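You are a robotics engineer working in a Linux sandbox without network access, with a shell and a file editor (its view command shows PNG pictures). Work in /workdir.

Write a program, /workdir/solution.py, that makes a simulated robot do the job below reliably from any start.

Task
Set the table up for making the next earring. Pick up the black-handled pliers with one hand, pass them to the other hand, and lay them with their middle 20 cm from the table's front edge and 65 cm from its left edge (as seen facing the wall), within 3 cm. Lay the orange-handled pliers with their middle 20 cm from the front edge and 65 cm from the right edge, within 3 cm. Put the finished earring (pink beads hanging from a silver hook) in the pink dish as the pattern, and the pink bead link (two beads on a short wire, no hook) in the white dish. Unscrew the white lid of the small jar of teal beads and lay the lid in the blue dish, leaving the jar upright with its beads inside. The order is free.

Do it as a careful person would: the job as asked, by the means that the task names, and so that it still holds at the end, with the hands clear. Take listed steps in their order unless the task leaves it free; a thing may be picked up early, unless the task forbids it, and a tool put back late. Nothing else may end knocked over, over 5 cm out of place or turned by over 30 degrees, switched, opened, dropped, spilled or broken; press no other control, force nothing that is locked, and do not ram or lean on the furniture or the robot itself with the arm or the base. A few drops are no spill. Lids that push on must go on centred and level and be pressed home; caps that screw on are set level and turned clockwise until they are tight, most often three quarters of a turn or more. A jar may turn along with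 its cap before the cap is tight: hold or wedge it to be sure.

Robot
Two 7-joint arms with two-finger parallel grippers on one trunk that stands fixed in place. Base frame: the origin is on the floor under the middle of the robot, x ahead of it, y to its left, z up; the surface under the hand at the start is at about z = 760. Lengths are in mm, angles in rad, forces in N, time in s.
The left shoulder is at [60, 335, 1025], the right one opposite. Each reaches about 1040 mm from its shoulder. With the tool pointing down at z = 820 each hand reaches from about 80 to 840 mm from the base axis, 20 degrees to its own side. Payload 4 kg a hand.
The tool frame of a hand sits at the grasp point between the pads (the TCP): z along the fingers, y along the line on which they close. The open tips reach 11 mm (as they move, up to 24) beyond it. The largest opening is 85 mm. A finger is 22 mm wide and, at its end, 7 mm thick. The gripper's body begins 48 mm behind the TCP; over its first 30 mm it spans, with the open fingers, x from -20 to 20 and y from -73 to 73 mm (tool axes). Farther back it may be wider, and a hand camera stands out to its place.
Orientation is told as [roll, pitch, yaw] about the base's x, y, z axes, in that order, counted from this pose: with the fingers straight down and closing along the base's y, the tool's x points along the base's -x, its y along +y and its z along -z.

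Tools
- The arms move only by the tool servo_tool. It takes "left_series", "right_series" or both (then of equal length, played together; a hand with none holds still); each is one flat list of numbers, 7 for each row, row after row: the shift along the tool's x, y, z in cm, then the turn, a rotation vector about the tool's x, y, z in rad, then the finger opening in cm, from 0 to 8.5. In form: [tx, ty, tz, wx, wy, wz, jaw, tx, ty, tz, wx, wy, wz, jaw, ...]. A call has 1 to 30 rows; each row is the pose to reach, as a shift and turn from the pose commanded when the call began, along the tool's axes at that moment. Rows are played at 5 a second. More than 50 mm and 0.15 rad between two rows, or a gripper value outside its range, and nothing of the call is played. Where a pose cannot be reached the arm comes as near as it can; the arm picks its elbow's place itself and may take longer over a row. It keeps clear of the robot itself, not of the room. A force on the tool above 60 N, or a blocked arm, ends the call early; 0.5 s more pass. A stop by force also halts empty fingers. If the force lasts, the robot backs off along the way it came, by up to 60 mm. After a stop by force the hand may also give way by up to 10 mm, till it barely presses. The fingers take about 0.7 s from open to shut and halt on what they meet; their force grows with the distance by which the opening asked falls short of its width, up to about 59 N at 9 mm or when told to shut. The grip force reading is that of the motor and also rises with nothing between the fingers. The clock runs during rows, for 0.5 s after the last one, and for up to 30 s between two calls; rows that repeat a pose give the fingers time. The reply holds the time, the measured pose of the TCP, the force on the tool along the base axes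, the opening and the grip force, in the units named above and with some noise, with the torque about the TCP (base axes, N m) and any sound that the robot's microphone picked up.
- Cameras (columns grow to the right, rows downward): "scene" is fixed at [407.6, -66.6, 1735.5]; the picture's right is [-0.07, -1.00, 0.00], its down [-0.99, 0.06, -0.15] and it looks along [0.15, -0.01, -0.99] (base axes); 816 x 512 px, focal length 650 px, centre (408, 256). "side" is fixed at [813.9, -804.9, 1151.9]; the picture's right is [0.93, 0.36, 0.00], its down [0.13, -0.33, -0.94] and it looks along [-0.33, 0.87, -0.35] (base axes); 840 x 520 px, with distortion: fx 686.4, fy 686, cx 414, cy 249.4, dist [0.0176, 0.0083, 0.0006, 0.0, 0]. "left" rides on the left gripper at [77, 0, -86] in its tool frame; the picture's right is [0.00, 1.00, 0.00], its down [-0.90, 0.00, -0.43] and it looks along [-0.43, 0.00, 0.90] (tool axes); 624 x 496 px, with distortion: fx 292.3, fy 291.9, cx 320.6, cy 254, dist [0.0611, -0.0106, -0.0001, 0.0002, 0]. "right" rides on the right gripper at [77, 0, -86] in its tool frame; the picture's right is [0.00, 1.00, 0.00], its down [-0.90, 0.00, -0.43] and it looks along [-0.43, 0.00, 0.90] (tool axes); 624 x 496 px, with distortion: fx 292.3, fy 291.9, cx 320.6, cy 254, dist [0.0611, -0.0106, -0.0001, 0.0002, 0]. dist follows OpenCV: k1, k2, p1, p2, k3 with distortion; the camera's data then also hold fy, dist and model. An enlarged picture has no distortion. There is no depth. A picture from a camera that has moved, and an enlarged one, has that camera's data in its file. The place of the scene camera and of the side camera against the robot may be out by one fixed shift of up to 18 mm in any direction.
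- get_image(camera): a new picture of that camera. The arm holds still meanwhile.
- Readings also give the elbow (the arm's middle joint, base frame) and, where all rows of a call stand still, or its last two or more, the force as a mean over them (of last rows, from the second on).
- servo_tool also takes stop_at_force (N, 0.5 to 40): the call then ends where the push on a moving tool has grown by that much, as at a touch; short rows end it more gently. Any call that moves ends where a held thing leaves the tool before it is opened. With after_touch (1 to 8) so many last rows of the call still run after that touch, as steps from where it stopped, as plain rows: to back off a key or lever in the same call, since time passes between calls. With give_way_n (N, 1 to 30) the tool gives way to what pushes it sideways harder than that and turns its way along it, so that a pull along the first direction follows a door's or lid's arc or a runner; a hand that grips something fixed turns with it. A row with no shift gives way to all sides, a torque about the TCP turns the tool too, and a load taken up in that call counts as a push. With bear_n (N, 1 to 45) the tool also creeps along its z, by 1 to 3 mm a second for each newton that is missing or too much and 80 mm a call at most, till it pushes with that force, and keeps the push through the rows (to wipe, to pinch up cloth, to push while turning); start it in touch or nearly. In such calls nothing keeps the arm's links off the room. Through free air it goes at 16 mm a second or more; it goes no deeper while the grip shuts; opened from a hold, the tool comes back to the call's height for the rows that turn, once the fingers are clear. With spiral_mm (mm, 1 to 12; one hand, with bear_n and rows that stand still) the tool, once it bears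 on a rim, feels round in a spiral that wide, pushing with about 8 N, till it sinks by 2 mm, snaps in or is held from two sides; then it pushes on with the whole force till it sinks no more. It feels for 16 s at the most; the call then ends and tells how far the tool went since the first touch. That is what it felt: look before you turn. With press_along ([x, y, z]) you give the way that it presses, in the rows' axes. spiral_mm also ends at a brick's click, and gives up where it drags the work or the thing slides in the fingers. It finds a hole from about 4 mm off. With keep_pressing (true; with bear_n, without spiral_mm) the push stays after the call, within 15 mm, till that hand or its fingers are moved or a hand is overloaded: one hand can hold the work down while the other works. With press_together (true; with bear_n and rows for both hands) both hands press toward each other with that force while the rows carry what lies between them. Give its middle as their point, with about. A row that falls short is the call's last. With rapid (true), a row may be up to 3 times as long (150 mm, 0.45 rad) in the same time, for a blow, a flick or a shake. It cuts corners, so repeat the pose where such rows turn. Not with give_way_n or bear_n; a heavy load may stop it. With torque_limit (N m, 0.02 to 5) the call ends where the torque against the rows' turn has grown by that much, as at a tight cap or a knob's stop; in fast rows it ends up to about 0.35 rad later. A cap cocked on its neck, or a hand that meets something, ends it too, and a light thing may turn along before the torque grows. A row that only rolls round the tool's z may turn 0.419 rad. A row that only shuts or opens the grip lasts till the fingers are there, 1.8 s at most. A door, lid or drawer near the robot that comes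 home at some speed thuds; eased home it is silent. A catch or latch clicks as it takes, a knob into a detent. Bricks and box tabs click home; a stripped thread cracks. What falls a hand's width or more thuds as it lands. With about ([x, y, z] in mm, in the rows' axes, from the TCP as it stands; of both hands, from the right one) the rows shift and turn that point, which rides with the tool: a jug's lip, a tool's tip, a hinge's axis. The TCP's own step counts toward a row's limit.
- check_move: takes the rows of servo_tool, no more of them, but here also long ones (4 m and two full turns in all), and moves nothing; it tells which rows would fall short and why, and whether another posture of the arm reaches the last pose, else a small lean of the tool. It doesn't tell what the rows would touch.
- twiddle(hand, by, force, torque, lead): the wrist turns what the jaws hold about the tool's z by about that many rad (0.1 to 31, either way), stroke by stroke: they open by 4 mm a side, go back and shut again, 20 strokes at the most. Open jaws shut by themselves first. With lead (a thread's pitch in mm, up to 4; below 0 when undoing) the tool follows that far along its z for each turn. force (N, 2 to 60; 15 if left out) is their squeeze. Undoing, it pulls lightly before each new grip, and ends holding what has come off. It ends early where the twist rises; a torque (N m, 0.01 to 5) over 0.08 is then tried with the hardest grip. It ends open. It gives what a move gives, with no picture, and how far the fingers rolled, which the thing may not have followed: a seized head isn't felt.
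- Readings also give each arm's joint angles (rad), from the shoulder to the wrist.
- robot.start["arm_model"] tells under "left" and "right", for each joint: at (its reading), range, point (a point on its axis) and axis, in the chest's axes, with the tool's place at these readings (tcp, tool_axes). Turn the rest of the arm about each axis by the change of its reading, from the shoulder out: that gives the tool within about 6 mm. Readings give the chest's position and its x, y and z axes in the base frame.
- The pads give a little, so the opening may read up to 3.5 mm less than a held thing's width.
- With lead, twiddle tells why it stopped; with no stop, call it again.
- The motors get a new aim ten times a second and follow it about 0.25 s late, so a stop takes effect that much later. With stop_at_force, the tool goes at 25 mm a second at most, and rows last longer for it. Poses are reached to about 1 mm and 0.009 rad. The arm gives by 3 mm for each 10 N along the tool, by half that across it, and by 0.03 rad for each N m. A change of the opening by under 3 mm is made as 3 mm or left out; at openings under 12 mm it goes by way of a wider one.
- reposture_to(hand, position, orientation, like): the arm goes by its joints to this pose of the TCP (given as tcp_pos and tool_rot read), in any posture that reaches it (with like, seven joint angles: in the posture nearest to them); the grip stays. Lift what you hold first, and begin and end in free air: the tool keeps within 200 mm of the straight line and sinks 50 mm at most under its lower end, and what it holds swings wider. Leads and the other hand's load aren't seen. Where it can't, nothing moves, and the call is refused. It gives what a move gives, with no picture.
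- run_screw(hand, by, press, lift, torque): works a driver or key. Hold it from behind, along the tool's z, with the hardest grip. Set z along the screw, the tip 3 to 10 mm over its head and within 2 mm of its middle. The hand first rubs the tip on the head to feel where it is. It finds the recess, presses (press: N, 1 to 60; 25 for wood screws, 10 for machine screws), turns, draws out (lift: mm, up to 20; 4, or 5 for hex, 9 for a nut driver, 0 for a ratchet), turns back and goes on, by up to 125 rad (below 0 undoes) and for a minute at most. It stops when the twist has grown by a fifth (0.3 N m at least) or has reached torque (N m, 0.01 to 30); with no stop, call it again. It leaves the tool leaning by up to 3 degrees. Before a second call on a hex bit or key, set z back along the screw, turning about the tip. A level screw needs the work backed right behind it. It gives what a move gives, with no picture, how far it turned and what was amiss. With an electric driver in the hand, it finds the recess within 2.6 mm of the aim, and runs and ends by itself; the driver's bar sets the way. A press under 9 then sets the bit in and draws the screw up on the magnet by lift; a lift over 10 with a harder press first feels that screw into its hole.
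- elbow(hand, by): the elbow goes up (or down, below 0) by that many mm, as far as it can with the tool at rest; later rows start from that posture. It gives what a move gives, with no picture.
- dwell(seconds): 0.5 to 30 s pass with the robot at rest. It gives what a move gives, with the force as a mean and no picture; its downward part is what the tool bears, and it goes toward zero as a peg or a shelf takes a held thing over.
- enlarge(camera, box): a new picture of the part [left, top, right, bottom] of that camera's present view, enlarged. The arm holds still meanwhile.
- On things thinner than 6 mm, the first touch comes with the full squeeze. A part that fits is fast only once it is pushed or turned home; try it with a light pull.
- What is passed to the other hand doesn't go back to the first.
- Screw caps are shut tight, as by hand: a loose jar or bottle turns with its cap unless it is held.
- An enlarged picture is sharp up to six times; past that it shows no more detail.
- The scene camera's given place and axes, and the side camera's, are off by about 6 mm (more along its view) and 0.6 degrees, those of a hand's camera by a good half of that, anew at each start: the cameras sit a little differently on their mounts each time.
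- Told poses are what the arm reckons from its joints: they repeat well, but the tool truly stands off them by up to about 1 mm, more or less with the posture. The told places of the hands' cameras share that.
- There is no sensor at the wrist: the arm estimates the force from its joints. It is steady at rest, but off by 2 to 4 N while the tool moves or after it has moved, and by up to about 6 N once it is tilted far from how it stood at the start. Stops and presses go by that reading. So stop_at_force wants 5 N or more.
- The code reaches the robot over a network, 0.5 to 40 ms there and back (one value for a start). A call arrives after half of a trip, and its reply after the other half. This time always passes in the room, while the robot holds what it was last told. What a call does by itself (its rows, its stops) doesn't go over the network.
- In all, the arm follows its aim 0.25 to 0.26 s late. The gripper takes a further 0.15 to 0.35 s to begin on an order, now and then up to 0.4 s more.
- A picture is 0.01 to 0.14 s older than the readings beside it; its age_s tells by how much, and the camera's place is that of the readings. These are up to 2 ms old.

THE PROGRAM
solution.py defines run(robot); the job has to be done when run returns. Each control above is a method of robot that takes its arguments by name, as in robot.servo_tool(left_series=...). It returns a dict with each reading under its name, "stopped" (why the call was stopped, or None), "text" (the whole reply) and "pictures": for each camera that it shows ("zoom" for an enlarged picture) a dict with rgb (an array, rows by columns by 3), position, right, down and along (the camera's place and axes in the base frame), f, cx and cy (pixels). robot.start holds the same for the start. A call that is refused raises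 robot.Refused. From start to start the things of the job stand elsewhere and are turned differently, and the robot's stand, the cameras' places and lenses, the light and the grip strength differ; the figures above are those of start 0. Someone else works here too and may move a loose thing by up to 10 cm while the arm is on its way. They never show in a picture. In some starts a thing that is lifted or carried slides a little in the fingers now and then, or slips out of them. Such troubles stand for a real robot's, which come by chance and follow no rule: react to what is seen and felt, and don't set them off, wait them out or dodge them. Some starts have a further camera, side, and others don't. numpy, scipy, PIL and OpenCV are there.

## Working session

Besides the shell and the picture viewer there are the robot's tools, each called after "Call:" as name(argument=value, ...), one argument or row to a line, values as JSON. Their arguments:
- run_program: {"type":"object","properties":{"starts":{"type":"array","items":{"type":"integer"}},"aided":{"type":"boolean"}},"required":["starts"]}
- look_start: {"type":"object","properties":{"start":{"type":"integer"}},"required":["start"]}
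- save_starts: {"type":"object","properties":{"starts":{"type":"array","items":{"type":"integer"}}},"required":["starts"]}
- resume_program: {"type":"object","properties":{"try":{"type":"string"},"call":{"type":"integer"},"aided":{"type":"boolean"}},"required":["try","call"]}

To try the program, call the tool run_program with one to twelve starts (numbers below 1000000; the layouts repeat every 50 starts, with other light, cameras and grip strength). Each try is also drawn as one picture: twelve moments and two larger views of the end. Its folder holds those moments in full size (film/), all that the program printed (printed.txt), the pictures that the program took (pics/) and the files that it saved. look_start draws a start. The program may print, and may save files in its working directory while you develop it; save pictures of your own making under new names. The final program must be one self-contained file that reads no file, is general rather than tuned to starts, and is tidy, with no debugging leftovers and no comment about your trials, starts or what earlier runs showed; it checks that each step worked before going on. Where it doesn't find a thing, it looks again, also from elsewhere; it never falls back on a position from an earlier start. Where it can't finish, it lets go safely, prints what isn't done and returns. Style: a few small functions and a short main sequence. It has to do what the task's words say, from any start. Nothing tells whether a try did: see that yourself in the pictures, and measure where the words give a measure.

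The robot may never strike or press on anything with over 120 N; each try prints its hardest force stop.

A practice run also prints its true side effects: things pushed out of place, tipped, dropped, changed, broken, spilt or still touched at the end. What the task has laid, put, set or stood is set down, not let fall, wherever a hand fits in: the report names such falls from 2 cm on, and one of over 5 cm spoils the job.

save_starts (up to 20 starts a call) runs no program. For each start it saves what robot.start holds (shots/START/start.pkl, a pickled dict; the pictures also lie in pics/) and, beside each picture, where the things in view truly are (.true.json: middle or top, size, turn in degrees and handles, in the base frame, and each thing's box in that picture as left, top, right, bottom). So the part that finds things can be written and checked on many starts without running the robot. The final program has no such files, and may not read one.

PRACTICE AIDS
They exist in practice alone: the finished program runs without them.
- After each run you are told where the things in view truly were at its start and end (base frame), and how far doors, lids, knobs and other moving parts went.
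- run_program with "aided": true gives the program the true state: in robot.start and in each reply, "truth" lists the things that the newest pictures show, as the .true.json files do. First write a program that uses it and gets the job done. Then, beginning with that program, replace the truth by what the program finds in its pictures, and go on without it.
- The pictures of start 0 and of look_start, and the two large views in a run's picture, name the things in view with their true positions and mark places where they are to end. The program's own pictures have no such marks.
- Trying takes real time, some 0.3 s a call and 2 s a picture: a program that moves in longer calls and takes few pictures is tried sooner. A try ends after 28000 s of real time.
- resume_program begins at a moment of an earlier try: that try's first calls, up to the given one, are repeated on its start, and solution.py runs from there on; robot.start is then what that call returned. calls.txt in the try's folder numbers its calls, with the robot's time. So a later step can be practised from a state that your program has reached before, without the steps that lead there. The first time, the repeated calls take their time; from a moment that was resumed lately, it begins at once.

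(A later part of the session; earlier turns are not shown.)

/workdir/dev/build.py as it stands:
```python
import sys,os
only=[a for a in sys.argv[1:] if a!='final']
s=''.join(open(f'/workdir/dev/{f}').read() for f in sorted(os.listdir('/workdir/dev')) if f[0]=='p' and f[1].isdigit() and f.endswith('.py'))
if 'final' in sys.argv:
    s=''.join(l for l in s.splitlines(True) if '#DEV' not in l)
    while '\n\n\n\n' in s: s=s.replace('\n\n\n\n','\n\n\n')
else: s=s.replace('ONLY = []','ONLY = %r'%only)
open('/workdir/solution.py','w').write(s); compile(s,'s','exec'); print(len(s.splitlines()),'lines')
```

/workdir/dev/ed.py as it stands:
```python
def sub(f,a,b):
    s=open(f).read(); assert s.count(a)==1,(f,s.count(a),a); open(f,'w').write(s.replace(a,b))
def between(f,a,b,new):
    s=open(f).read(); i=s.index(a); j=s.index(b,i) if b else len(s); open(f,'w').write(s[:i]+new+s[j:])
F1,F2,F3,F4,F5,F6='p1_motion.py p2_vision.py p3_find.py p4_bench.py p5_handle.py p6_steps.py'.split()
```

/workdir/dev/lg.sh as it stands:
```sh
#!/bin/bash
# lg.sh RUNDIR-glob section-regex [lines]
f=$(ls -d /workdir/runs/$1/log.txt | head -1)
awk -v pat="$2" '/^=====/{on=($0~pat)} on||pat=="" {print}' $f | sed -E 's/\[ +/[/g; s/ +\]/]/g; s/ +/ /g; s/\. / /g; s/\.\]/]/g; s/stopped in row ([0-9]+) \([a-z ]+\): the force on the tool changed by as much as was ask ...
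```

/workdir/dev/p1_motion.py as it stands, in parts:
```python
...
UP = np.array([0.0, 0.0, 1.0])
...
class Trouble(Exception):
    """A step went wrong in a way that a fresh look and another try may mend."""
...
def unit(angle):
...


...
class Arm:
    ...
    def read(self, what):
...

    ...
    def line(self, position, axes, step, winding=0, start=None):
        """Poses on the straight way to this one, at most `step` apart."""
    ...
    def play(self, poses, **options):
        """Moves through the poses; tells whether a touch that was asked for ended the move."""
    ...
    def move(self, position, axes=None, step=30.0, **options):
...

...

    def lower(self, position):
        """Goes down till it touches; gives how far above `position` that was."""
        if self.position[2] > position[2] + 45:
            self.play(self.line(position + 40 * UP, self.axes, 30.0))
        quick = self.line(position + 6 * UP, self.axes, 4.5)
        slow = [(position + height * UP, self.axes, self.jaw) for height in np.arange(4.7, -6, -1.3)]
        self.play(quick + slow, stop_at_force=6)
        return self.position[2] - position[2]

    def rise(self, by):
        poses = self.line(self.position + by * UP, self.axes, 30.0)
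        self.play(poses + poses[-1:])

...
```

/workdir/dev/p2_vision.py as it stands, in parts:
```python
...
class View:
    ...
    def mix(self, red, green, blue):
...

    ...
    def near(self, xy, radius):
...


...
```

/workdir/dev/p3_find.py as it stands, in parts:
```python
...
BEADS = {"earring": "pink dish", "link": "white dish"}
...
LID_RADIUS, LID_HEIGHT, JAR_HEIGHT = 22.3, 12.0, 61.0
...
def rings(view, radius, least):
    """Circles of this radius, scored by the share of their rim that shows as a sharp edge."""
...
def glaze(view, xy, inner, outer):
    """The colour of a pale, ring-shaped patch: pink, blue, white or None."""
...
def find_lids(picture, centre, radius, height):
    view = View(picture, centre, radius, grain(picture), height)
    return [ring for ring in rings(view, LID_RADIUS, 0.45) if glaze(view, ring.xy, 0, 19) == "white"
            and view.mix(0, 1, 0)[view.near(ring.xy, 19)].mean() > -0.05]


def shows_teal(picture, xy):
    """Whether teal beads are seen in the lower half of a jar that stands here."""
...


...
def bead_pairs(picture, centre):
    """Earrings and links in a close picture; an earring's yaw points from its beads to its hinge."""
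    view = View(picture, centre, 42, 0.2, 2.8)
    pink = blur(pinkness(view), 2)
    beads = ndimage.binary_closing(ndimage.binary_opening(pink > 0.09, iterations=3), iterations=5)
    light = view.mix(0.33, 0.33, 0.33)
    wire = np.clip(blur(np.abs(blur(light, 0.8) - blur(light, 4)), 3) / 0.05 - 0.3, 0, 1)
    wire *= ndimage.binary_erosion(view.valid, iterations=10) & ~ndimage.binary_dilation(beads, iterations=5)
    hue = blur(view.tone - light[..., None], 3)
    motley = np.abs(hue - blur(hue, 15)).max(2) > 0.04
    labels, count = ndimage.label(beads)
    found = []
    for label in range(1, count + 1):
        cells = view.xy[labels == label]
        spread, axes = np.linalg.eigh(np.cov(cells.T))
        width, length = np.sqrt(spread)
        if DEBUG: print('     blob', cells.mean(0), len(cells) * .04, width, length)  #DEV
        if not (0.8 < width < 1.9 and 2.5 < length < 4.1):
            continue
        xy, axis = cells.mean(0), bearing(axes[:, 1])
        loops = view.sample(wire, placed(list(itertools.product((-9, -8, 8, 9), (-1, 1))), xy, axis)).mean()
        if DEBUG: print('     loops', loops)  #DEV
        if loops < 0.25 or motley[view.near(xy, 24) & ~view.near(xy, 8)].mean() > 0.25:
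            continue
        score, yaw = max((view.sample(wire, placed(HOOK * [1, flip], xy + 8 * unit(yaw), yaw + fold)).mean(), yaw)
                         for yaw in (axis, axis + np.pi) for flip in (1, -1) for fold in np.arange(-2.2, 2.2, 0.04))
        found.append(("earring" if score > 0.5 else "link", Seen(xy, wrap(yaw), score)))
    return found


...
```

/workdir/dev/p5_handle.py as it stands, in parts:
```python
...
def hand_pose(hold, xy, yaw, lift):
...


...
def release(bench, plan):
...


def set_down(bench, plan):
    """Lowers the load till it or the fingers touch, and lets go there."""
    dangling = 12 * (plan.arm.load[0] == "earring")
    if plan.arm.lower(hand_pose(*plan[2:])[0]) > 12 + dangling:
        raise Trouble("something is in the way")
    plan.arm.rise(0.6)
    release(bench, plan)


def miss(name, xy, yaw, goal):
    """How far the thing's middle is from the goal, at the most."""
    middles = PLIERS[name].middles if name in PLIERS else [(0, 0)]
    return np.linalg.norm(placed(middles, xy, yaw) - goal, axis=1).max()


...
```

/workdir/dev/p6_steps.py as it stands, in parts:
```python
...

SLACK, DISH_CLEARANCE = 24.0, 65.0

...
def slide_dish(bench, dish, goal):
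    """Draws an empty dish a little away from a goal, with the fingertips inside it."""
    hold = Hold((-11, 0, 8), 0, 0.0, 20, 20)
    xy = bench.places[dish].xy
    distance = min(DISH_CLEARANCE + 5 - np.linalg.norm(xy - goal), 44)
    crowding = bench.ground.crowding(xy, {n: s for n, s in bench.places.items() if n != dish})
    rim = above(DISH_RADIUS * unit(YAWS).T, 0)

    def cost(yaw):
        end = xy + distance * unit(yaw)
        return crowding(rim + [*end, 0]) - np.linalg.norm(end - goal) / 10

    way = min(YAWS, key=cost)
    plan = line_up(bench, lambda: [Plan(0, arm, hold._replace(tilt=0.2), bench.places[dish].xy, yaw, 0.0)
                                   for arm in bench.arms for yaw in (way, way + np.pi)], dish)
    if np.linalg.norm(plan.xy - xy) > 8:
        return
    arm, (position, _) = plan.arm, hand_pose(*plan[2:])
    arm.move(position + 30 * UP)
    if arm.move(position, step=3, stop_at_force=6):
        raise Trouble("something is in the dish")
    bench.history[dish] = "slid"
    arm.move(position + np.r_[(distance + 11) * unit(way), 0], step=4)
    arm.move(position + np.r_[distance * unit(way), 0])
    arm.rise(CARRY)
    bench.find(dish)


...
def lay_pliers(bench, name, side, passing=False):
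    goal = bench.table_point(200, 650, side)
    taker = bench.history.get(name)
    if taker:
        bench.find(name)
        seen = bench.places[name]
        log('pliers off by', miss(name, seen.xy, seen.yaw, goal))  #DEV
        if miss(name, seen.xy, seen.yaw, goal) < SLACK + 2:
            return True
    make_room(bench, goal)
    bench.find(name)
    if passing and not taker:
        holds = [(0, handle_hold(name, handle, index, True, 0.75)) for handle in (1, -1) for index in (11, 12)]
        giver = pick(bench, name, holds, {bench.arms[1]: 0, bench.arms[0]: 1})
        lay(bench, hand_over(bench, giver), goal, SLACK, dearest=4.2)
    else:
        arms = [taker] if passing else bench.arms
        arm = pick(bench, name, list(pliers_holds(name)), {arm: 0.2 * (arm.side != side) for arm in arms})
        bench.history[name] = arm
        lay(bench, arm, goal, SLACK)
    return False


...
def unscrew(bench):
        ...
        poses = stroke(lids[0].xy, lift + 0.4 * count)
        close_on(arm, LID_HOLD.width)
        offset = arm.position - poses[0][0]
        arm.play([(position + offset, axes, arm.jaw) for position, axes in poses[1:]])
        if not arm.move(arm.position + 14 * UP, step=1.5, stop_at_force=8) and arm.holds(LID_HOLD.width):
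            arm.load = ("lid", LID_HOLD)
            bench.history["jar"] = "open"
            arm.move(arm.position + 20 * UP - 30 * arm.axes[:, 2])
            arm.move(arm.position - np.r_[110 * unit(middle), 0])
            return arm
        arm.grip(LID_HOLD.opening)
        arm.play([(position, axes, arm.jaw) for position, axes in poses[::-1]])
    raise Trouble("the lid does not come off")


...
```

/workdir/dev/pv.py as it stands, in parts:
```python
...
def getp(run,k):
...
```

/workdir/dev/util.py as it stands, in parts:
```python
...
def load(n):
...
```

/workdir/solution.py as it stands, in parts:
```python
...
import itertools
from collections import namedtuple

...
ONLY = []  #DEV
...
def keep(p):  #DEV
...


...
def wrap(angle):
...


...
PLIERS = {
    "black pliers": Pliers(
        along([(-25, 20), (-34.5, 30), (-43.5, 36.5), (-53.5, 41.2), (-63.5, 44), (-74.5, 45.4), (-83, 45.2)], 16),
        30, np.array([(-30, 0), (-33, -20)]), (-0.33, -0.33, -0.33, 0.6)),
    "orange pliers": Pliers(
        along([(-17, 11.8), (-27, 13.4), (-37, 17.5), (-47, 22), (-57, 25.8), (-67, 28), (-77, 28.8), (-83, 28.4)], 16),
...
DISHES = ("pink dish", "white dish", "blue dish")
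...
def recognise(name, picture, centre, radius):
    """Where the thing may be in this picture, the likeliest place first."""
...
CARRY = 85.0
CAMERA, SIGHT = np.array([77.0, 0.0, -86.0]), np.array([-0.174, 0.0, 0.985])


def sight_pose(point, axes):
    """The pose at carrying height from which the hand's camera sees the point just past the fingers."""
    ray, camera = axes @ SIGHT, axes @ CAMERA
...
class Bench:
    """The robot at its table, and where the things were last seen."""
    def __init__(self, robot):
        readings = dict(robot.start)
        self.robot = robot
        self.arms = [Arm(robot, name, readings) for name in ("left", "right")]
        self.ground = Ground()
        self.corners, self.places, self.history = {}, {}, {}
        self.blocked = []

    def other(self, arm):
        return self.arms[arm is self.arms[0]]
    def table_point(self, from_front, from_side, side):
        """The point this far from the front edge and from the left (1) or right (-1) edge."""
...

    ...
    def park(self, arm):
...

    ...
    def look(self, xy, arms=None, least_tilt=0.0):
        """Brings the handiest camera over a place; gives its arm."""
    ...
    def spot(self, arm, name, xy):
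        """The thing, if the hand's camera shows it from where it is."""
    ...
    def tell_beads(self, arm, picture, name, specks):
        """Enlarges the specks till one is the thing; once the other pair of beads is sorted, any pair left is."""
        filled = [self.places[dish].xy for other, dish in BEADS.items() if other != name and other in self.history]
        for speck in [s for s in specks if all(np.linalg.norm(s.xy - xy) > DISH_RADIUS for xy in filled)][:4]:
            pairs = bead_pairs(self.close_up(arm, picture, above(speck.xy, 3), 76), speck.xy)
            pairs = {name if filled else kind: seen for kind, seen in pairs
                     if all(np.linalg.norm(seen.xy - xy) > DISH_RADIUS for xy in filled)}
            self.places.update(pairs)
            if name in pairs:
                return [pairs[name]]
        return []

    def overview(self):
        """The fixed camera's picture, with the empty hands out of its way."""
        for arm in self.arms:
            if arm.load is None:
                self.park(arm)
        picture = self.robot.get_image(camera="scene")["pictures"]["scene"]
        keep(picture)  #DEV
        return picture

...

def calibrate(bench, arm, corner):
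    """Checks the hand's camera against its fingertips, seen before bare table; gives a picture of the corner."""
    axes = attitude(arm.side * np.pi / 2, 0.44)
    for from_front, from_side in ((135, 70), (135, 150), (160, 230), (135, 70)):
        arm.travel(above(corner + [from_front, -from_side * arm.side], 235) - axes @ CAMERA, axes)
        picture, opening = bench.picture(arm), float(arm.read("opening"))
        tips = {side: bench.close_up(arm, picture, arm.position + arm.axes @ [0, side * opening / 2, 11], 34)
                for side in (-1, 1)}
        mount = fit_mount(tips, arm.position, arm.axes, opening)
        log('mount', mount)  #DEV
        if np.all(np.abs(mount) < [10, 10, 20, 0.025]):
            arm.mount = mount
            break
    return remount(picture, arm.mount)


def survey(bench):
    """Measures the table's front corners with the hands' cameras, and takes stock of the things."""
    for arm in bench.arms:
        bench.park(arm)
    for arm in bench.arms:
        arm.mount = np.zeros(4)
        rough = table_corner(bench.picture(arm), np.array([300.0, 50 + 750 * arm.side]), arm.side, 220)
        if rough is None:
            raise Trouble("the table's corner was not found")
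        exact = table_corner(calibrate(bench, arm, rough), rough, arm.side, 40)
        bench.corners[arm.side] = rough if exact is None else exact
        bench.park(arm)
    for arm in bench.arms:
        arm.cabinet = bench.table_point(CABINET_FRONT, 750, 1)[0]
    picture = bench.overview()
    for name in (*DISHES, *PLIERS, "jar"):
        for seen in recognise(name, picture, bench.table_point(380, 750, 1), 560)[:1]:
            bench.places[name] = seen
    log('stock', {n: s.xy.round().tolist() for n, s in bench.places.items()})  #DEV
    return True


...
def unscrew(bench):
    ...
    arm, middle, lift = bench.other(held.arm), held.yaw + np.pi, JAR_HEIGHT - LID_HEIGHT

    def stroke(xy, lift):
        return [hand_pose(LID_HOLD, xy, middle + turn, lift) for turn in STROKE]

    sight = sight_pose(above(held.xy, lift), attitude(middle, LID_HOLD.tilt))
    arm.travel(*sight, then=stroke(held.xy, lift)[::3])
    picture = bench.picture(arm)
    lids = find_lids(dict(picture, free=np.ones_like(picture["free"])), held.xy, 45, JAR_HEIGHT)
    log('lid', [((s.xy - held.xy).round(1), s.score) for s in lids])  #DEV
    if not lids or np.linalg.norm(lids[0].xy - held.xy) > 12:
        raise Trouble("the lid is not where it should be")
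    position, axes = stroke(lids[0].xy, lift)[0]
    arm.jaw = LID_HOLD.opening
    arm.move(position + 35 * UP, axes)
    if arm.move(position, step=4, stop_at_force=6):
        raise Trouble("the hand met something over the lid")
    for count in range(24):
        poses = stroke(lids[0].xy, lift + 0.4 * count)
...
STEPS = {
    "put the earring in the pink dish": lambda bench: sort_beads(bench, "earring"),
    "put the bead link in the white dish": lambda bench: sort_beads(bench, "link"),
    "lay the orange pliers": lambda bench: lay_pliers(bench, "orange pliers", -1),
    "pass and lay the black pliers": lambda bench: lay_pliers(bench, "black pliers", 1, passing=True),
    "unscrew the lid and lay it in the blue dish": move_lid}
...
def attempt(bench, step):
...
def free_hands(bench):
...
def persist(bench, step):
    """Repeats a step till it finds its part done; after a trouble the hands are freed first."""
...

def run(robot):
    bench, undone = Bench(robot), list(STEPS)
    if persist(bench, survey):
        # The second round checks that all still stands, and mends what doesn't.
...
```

```bash
cd /workdir/dev; python - <<'E'
from ed import *
between(F1,"    def lower(self, position):","    def rise(self",'''    def lower(self, position, slow_from=6.0, end=-6.0):
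        """Goes down till it touches or is at `end`; gives the height reached. Heights count from `position`."""
        if self.position[2] > position[2] + 45:
            self.play(self.line(position + 40 * UP, self.axes, 30.0))
        quick = self.line(position + slow_from * UP, self.axes, 4.5)
        slow = [(position + height * UP, self.axes, self.jaw) for height in np.arange(slow_from - 1.3, end, -1.3)]
        self.play(quick + slow, stop_at_force=6)
        return self.position[2] - position[2]

''')
between(F5,"def set_down(bench, plan):","def miss(",'''def set_down(bench, plan):
    """Lowers the load till it touches and lets go; a push would squeeze beads out, so they stop just short."""
    name, position = plan.arm.load[0], hand_pose(*plan[2:])[0]
    dangling = 16 * (name == "earring")
    if plan.arm.lower(position, 6 + dangling, 3.4 if name in BEADS else -6) > 12 + dangling:
        raise Trouble("something is in the way")
    plan.arm.rise(0.6)
    release(bench, plan)


''')
sub(F3,'''        cells = view.xy[labels == label]
''','''        cells = view.xy[labels == label]
        if len(cells) < 100:
            continue
''')
sub(F6,"SLACK, DISH_CLEARANCE = 24.0, 65.0","SLACK, DISH_CLEARANCE = 22.0, 65.0")
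sub(F6,"min(DISH_CLEARANCE + 5 - np.linalg.norm(xy - goal), 44)","min(DISH_CLEARANCE + 15 - np.linalg.norm(xy - goal), 44)")
sub(F6,"< SLACK + 2:","< SLACK + 3:")
sub(F6,'''            arm.move(arm.position - np.r_[110 * unit(middle), 0])
''','''            arm.move(*sight)
''')
E
python - <<'E'
import numpy as np
print(np.arange(6-1.3,3.4,-1.3), np.arange(22-1.3,3.4,-1.3))
E
grep -n "lid in dish\|^lid" -A3 ../runs/014_start16/log.txt | head -5; W=170 ./lg.sh 014_start16 unscrew | sed -n 8,16p;  W=170 ./lg.sh 014_start16 unscrew | grep -B6 -A8 TROUBLE
```

```text
[4.7 3.4] [20.7 19.4 18.1 16.8 15.5 14.2 12.9 11.6 10.3  9.   7.7  6.4  5.1  3.8]
237:lid [(array([ 2.4, -1.3]), np.float32(0.45542312))]
238-   259.3 right [579.5 -98.7 871.6] [-0.4 -0.3  0.4] [91. 34.  0.] F [-0.5  2.2  1.7] T [-0.55 -0.11 -0.13] jaw 57.1 0.0 [0.53 0.86 0.99]  
239-   261.9 right [581.  -97.6 836.1] [ 1.1  0.8 -0.1] [91. 34.  0.] F [-0.2  0.9  0.9] T [-0.28  0.01  0.09] jaw 57.1 0.2 [0.56 0.8  1.01]  
240-   263.9 right [579.6 -97.6 837. ] [-1.4  0.   0.9] [91. 34.  0.] F [-2.7  0.1  3.6] T [-0.14  0.05  0.01] jaw 44.4 57.6 [0.56 0.8  1.  ]  
--
glance left [585 -94] [('white dish', [552.4, -171.9], 0.64), ('pink dish', [712.7, -96.2], 0.59)]
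spot jar [([577.9, -92.2], 0, 0.65)]
plan 0.24 left [-5.5 0 2] [0 0.95 46 66] [577.9 -92.2] -60
 241.6 left [502.8 37.9 869.6] [-0.4 0.7 -0.4] [-60 43 0] F [-0.2 -1.1 0] T [-0.04 -0.13 0.28] jaw 84.7 0.0 [-0.06 -0.13 0.85] 
pic 45
glance left [578 -92] [('white dish', [552.7, -171.5], 0.58), ('pink dish', [712.7, -95.9], 0.56)]
spot jar [([577.4, -91.9], 0, 0.63)]
plan 0.21 left [-5.5 0 2] [0 0.95 46 66] [577.4 -91.9] -60
 244.3 left [569.3 -77.5 868.8] [0.3 -0 0.3] [-60 55 -0] F [0.5 -1.5 0.3] T [0.03 -0.15 0.22] jaw 66.0 0.0 [-0.01 -0.3 0.84] 
 304.9 right [579.3 -98.7 837.5] [-0.6 -0.3 0.1] [91 34 -0] F [0.2 0.4 0.8] T [-0.19 0.11 -0.15] jaw 56.9 0.0 [0.44 0.76 1.1] 
 306.9 right [580.1 -98.6 837.8] [0.8 0.1 0.3] [91 35 -0] F [2.3 -0.2 1.4] T [-0.02 -0.12 -0.09] jaw 43.9 51.6 [0.44 0.75 1.1] 
 309.3 right [584.2 -96.4 838.5] [-0.2 -0.3 0.7] [148 34 1] F [1 0.1 1.1] T [-0.1 -0.1 -0.04] jaw 43.9 52.7 [0.56 1.75 2.01] 
 312.0 right [584.8 -95.5 851.3] [0.6 0.9 -1.2] [149 34 1] F [0.6 0.1 0.1] T [-0.13 0.02 -0.14] jaw 43.9 51.8 [0.55 1.78 2.01] 
 313.1 right [597.8 -104.3 896.5] [-1.7 -0.2 0.5] [149 34 1] F [0.4 1.2 0.2] T [-0.18 -0.05 -0.12] jaw 43.9 51.8 [0.54 1.93 2.06] 
 315.2 right [624.4 -152.1 895.3] [-28.4 47.5 -1.2] [148 34 0] F [-0.2 1.4 0.5] T [-0.26 0.12 0] jaw 43.9 51.7 [0.06 2.05 2.29] 
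TROUBLE the hand fell short
plan 0.11 right [-2 0 3] [0 0.6 45 54] [610.5 138.5] 60
 318.5 left [572.2 -79.7 801.8] [0 0 0] [-60 56 1] F [-1.7 -0.8 1.1] T [0.07 -0.28 0.42] jaw 60.5 0.1 [0.07 -0.44 0.89] 
 319.8 left [571.9 -80 869.9] [-0.3 -0.3 -0.1] [-60 56 1] F [-0.6 -1.7 -0.3] T [0.01 -0.23 0.41] jaw 60.5 0.0 [0.01 -0.33 0.84] 
 324.6 left [430.8 571.2 1039.7] [0.8 1.2 -0.3] [69 25 -0] F [-0.5 -2.4 -0.3] T [0.31 -0.22 -0.04] jaw 85.2 0.1 [-2.69 -0.92 2.05] 
 327.8 right [550.4 35.2 870.3] [-0.8 -0.6 0.3] [60 34 0] F [0.6 2.2 1.4] T [-0.27 -0.06 -0.4] jaw 43.9 51.7 [-0.52 0.24 1.06] 
pic 47
glance right [610 138] []
plan 0.01 right [-2 0 3] [0 0.6 45 54] [610.5 138.5] 60
```

```bash
cd /workdir/runs; echo lid; grep -h "^lid \[" 01[0-4]_*/log.txt | grep -oE "float32\([0-9.]{4}" | cut -c9- | sort | tr '\n' ' '; echo; echo jar; grep -h "^spot jar" 01[0-4]_*/log.txt | grep -oE ", 0, [0-9.]+" | cut -c6- | sort | tr '\n' ' '; echo; grep -c "^spot jar \[\]" 01[34]_*/log.txt | grep -v ":0"; echo dish; grep -h "^spot .* dish" 01[34]_*/log.txt | grep -oE ", 0, [0-9.]+" | cut -c6- | sort | uniq -c | tr '\n' ' ' | tr -s ' '; echo;  grep -c "^spot .* dish \[\]" 01[34]_*/log.txt | grep -v ":0"; echo lid in dish;  grep -h "^lid in dish" 01[0-4]_*/log.txt | grep -oE "float32\([0-9.]{4}" | cut -c9- | sort | tr '\n' ' '; echo; echo pliers;  grep -h "^spot .* pliers" 01[34]_*/log.txt | grep -oE ", [0-9.]+\)" | sort | uniq -c | tr '\n' ' ' | tr -s ' '; echo; grep -h "^in hand" 01[0-4]_*/log.txt | cut -c1-40
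```

```text
lid
0.45 0.45 0.46 0.48 0.50 0.51 0.51 0.52 0.52 0.52 0.53 0.53 0.53 0.53 0.54 0.54 0.55 0.57 0.57 0.58 0.59 0.59 0.59 0.60 
jar
0.49 0.49 0.49 0.51 0.51 0.52 0.52 0.53 0.54 0.54 0.55 0.56 0.57 0.58 0.59 0.6 0.6 0.6 0.61 0.62 0.62 0.62 0.63 0.65 0.65 0.65 0.65 0.66 0.67 0.67 0.67 0.68 0.68 0.68 0.68 0.68 0.68 0.68 0.68 0.69 0.69 0.69 0.69 0.69 0.69 0.69 0.69 0.7 0.7 0.7 0.7 0.71 0.72 0.72 0.74 0.75 0.76 
014_start16/log.txt:1
dish
 2 0.55 3 0.56 3 0.57 5 0.58 2 0.59 4 0.6 10 0.61 23 0.62 9 0.63 9 0.64 6 0.65 4 0.66 6 0.67 9 0.68 8 0.69 3 0.7 3 0.71 3 0.72 1 0.75 
lid in dish
0.70 0.70 0.71 0.71 0.71 0.72 0.72 0.72 0.72 0.72 0.72 0.72 0.72 0.72 0.72 0.73 0.73 0.73 0.73 0.73 0.74 0.74 0.74 0.74 0.75 0.75 0.75 0.75 0.76 
pliers
 1 , 0.82) 3 , 0.85) 4 , 0.86) 6 , 0.87) 16 , 0.88) 23 , 0.89) 9 , 0.9) 1 , 0.91) 2 , 0.92) 3 , 0.93) 5 , 0.94) 8 , 0.95) 7 , 0.96) 6 , 0.97) 
in hand [2.9 2.1] -4.1 0.821441832143471
in hand [-0.8 -2.2] -3.0 0.8391782522137
in hand [9.  0.2] -6.0 0.906434082679697
in hand [ 3.  -3.5] -3.4 0.8981458728027
in hand [ 3.8 -1.1] -4.9 0.8723545449829
in hand [ 6. -3.] -3.8 0.858213156991010
in hand [ 5.5 -7.7] -6.2 0.8503946289449
in hand [ 6.3 -3.5] -5.7 0.8086368367359
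in hand [4.  0.4] -5.3 0.838971870999997
in hand [ 0.1 -5.5] -4.9 0.8080393363786
in hand [ 3.  -6.9] -4.9 0.8567892208435
in hand [1.3 1.2] -2.7 0.854391044321936
in hand [ 5.  -1.9] -2.8 0.7712425017751
in hand [ 6.2 -5.2] -6.3 0.8272228536178
in hand [  3.4 -10.1] -6.5 0.87539639257
in hand [10.5  2.2] -7.0 0.9344254215941
in hand [6.3 2.9] -4.7 0.930481498273513
in hand [ 5.5 -4.2] -5.3 0.8060768291201
```

```bash
cd /workdir/dev; python - <<'E'
from ed import *
sub(F3,'''    return [ring for ring in rings(view, LID_RADIUS, 0.45) if glaze(view, ring.xy, 0, 19) == "white"
            and view.mix(0, 1, 0)[view.near(ring.xy, 19)].mean() > -0.05]''','''    return [ring for ring in rings(view, LID_RADIUS, 0.35 if height == JAR_HEIGHT else 0.45)
            if glaze(view, ring.xy, 0, 19) == "white" and view.mix(0, 1, 0)[view.near(ring.xy, 19)].mean() > -0.05]''')
E
cat > t8.py <<'E'
import re,glob,os
from pv import *
exec(''.join(open(f'/workdir/dev/{f}').read() for f in sorted(os.listdir('/workdir/dev')) if f[0]=='p' and f[1].isdigit() and f.endswith('.py')))
log=lambda *a:None
for r in sorted(glob.glob('/workdir/runs/01[34]_*')):
    run=os.path.basename(r); lines=open(r+'/log.txt').read().splitlines(); k=None; xy=None; out=[]
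    for l in lines:
        if l.startswith('pic'): k=int(l.split()[1])
        if l.startswith('glance'): xy=np.array([float(x) for x in re.findall(r'-?\d+\.',l.split(']')[0])])
        if l.startswith('spot jar'):
            p=getp(run,k); f=find_lids(p,xy,190,JAR_HEIGHT)
            out.append([(np.round(s.xy-xy).astype(int).tolist(),round(float(s.score),2),bool(shows_teal(p,s.xy))) for s in f])
    print(run,*out)
E
python t8.py
```

```text
013_start10
013_start21
013_start3
013_start33
013_start39
013_start4
013_start5
013_start6
014_start0 [([-4, 20], 0.59, True)] [([0, 0], 0.6, True)]
014_start1 [([2, 9], 0.69, True)] [([1, 0], 0.69, True)]
014_start14 [([4, 2], 0.64, True)] [([0, 0], 0.66, True), ([93, -169], 0.38, False)]
014_start16 [([-7, 2], 0.65, True)] [([-1, 0], 0.63, True)] []
014_start17 [([7, -8], 0.57, True)] [([-1, 1], 0.6, True)]
014_start19 [([8, 9], 0.51, True)] [([115, -108], 0.54, False), ([-1, 0], 0.51, True)]
014_start2 [([-3, -15], 0.69, True)] [([1, 0], 0.69, True)]
014_start23 [([19, -11], 0.63, True)] [([0, 0], 0.65, True)]
014_start24 [([2, 1], 0.52, True)] [([0, 0], 0.53, True)]
014_start7 [([3, 7], 0.7, True), ([-36, -24], 0.43, False)] [([-1, -1], 0.69, True), ([-42, -29], 0.47, False)]
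```

```bash
cd /workdir/dev; python - <<'E'
import pickle,numpy as np
L=pickle.load(open('layouts.pkl','rb'))
from collections import defaultdict
D=defaultdict(list)
for k in L:
    T=np.array(L[k]['work table'][0]['top'][:2])
    for n,ts in L[k].items():
        for t in ts:
            if 'centre' in t and 'foot_top_z' in t: D[n].append([*(np.array(t['centre'][:2])-T),t['foot_top_z'][1]-760,max(t['size'][:2])])
for n,v in D.items():
    v=np.array(v); print('%-28s n%3d x %5.0f..%5.0f y %5.0f..%5.0f h %4.0f size %4.0f'%(n,len(v),v[:,0].min(),v[:,0].max(),v[:,1].min(),v[:,1].max(),v[:,2].max(),v[:,3].max()))
E
```

```text
flat-nose pliers             n 40 x    89..   89 y   -64..  -64 h   11 size  103
round-nose pliers            n 40 x  -115..   13 y  -120..  -70 h   12 size  129
sorting dish                 n120 x  -359..  239 y  -495..  213 h   23 size   80
bead link                    n 40 x    44..   44 y    96..   96 h    6 size   18
teal bead jar                n 40 x  -170.. -170 y  -240.. -240 h   58 size   46
jar lid                      n 39 x  -170.. -170 y  -240.. -240 h   61 size   45
ear hook                     n134 x   -58..  -13 y    19..  155 h    5 size   23
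brass bangle                 n 26 x   -30..  -30 y  -420.. -420 h    5 size   68
steel bangle                 n 26 x     0..    0 y  -335.. -335 h    5 size   68
head pin                     n 62 x   -82..  -49 y   213..  216 h    2 size   41
kitchen scale                n  8 x   -40..  -40 y   620..  620 h   18 size  220
teardrop pendant mould       n  2 x   100..  100 y   530..  530 h    9 size   44
water jug                    n  9 x   -20..  -20 y  -675.. -675 h  145 size  173
bead earring                 n 30 x  -160..  260 y  -182..  190 h    4 size   20
rubber stamp                 n  8 x   240..  240 y    20..   20 h   67 size   48
heart charm                  n 36 x   100..  314 y  -172..   24 h  233 size   17
bead tub lid                 n  8 x   151..  151 y   142..  142 h    8 size  118
eye pin                      n 18 x     5..   77 y   135..  179 h    2 size   18
phone                        n  4 x   122..  122 y  -154.. -154 h    9 size  156
spacer bead                  n 33 x   -99..  -82 y    82..  125 h    3 size    3
gift box lid                 n 10 x   120..  120 y  -360.. -360 h   27 size   74
gift box                     n  1 x   120..  120 y  -360.. -360 h   26 size   70
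bead drop                    n  2 x  -160..  229 y  -109..   -8 h    4 size   20
kinked eye pin               n  1 x   -16..  -16 y   182..  182 h    1 size   18
```

View /workdir/runs/014_start7/film/11_1329s.png

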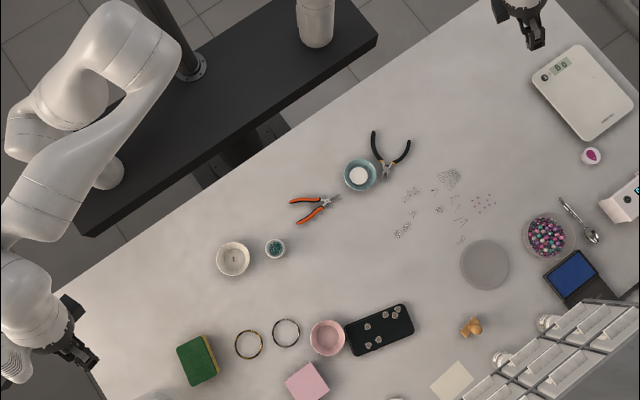

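```bash
cd /workdir/dev; python - <<'E'
from ed import *
sub(F1,"from collections import namedtuple","from collections import Counter, namedtuple")
sub(F4,'''        self.blocked = []

    def other''','''        self.blocked, self.fruitless = [], Counter()

    def other''')
sub(F4,'''        filled = [self.places[dish].xy for other, dish in BEADS.items() if other != name and other in self.history]
''','''        filled = [self.places[dish].xy for other, dish in BEADS.items()
                  if other != name and other in self.history and dish in self.places]
''')
between(F4,"    def overview(self):","def calibrate(",'''    def overview(self, names):
        """Where the fixed camera suggests these things are, with the empty hands out of its way."""
        for arm in self.arms:
            if arm.load is None:
                self.park(arm)
        picture = self.robot.get_image(camera="scene")["pictures"]["scene"]
        keep(picture)  #DEV
        return {name: recognise(name, picture, self.table_point(380, 750, 1), 560) for name in names}

    def leads(self, name):
        """Places to look for a thing: where it was, where the fixed camera suggests, then all over."""
        if name in self.places:
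            yield self.places[name].xy
        if self.fruitless[name] < 3:
            for seen in self.overview([name])[name][:4]:
                yield seen.xy
            for from_side, from_front in SEARCH:
                yield self.table_point(from_front, from_side, 1)

    def find(self, name, arms=None):
        """Looks at the thing from close by; gives the arm whose camera is then over it."""
        for xy in self.leads(name):
            for _ in range(3):
                arm = self.look(xy, arms, least_tilt=0.75 * (name == "jar"))
                seen = arm and self.spot(arm, name, xy)
                if not seen:
                    break
                if np.linalg.norm(seen.xy - xy) < 60:
                    return arm
                xy = seen.xy
        self.places.pop(name, None)
        self.fruitless[name] += 1
        raise Trouble(f"the {name} was not found")


''')
sub(F4,'''CAMERA, SIGHT = np.array([77.0, 0.0, -86.0]), np.array([-0.174, 0.0, 0.985])
''','''CAMERA, SIGHT = np.array([77.0, 0.0, -86.0]), np.array([-0.174, 0.0, 0.985])
# Places to search, from the table's left and front edges: a grid, then a wider one between its points.
SEARCH = [*itertools.product((640, 860, 420, 1080), (180, 390, 600)),
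          *itertools.product((1190, 970, 750, 530, 310), (490, 280))]
''')
between(F4,"    picture = bench.overview()\n","",'''    bench.places.update(take_stock(bench, [*DISHES, *PLIERS, "jar"]))
    return True
''') if False else None
s=open(F4).read(); i=s.index("    picture = bench.overview()\n")
s=s[:i]+'''    bench.places.update(take_stock(bench, [*DISHES, *PLIERS, "jar"]))
    return True
'''
s=s.replace('''def survey(bench):''','''def take_stock(bench, names):
    stock = {name: found[0] for name, found in bench.overview(names).items() if found}
    log('stock', {n: s.xy.round().tolist() for n, s in stock.items()})  #DEV
    return stock


def survey(bench):''')
open(F4,'w').write(s)
sub(F6,'''    lids = find_lids(dict(picture, free=np.ones_like(picture["free"])), held.xy, 45, JAR_HEIGHT)
''','''    lids = [seen for seen in find_lids(dict(picture, free=np.ones_like(picture["free"])), held.xy, 45, JAR_HEIGHT)
            if np.linalg.norm(seen.xy - held.xy) < 12]
''')
sub(F6,"    if not lids or np.linalg.norm(lids[0].xy - held.xy) > 12:","    if not lids:")
s=open(F6).read(); i=s.index("def run(robot):")
s=s[:i]+'''def at_rest(bench):
    """Whether the dishes and the pliers lie as they did when this was last asked."""
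    before, bench.stock = bench.stock, take_stock(bench, [*DISHES, *PLIERS])
    return bool(before) and all(
        np.linalg.norm(seen.xy - before[name].xy) < 5 and abs(wrap(seen.yaw - before[name].yaw)) < 0.1
        for name, seen in bench.stock.items() if name in before)


def run(robot):
    bench, undone = Bench(robot), list(STEPS)
    if persist(bench, survey):
        # Later rounds check that all still stands and mend what doesn't, till nothing moves during one.
        for _ in range(4):
            undone = [name for name, step in STEPS.items()
                      if (not ONLY or any(word in name for word in ONLY)) and not log('=====', name)  #DEV
                      if not persist(bench, step)]
            if attempt(bench, at_rest):
                break
    free_hands(bench)
    for name in undone:
        print("Not done:", name)
'''
open(F6,'w').write(s)
sub(F4,"self.corners, self.places, self.history = {}, {}, {}","self.corners, self.places, self.history, self.stock = {}, {}, {}, {}")
E
python build.py; python -m pyflakes ../solution.py 2>&1 | head
```

```text
1354 lines
python3.13: No module named pyflakes
```

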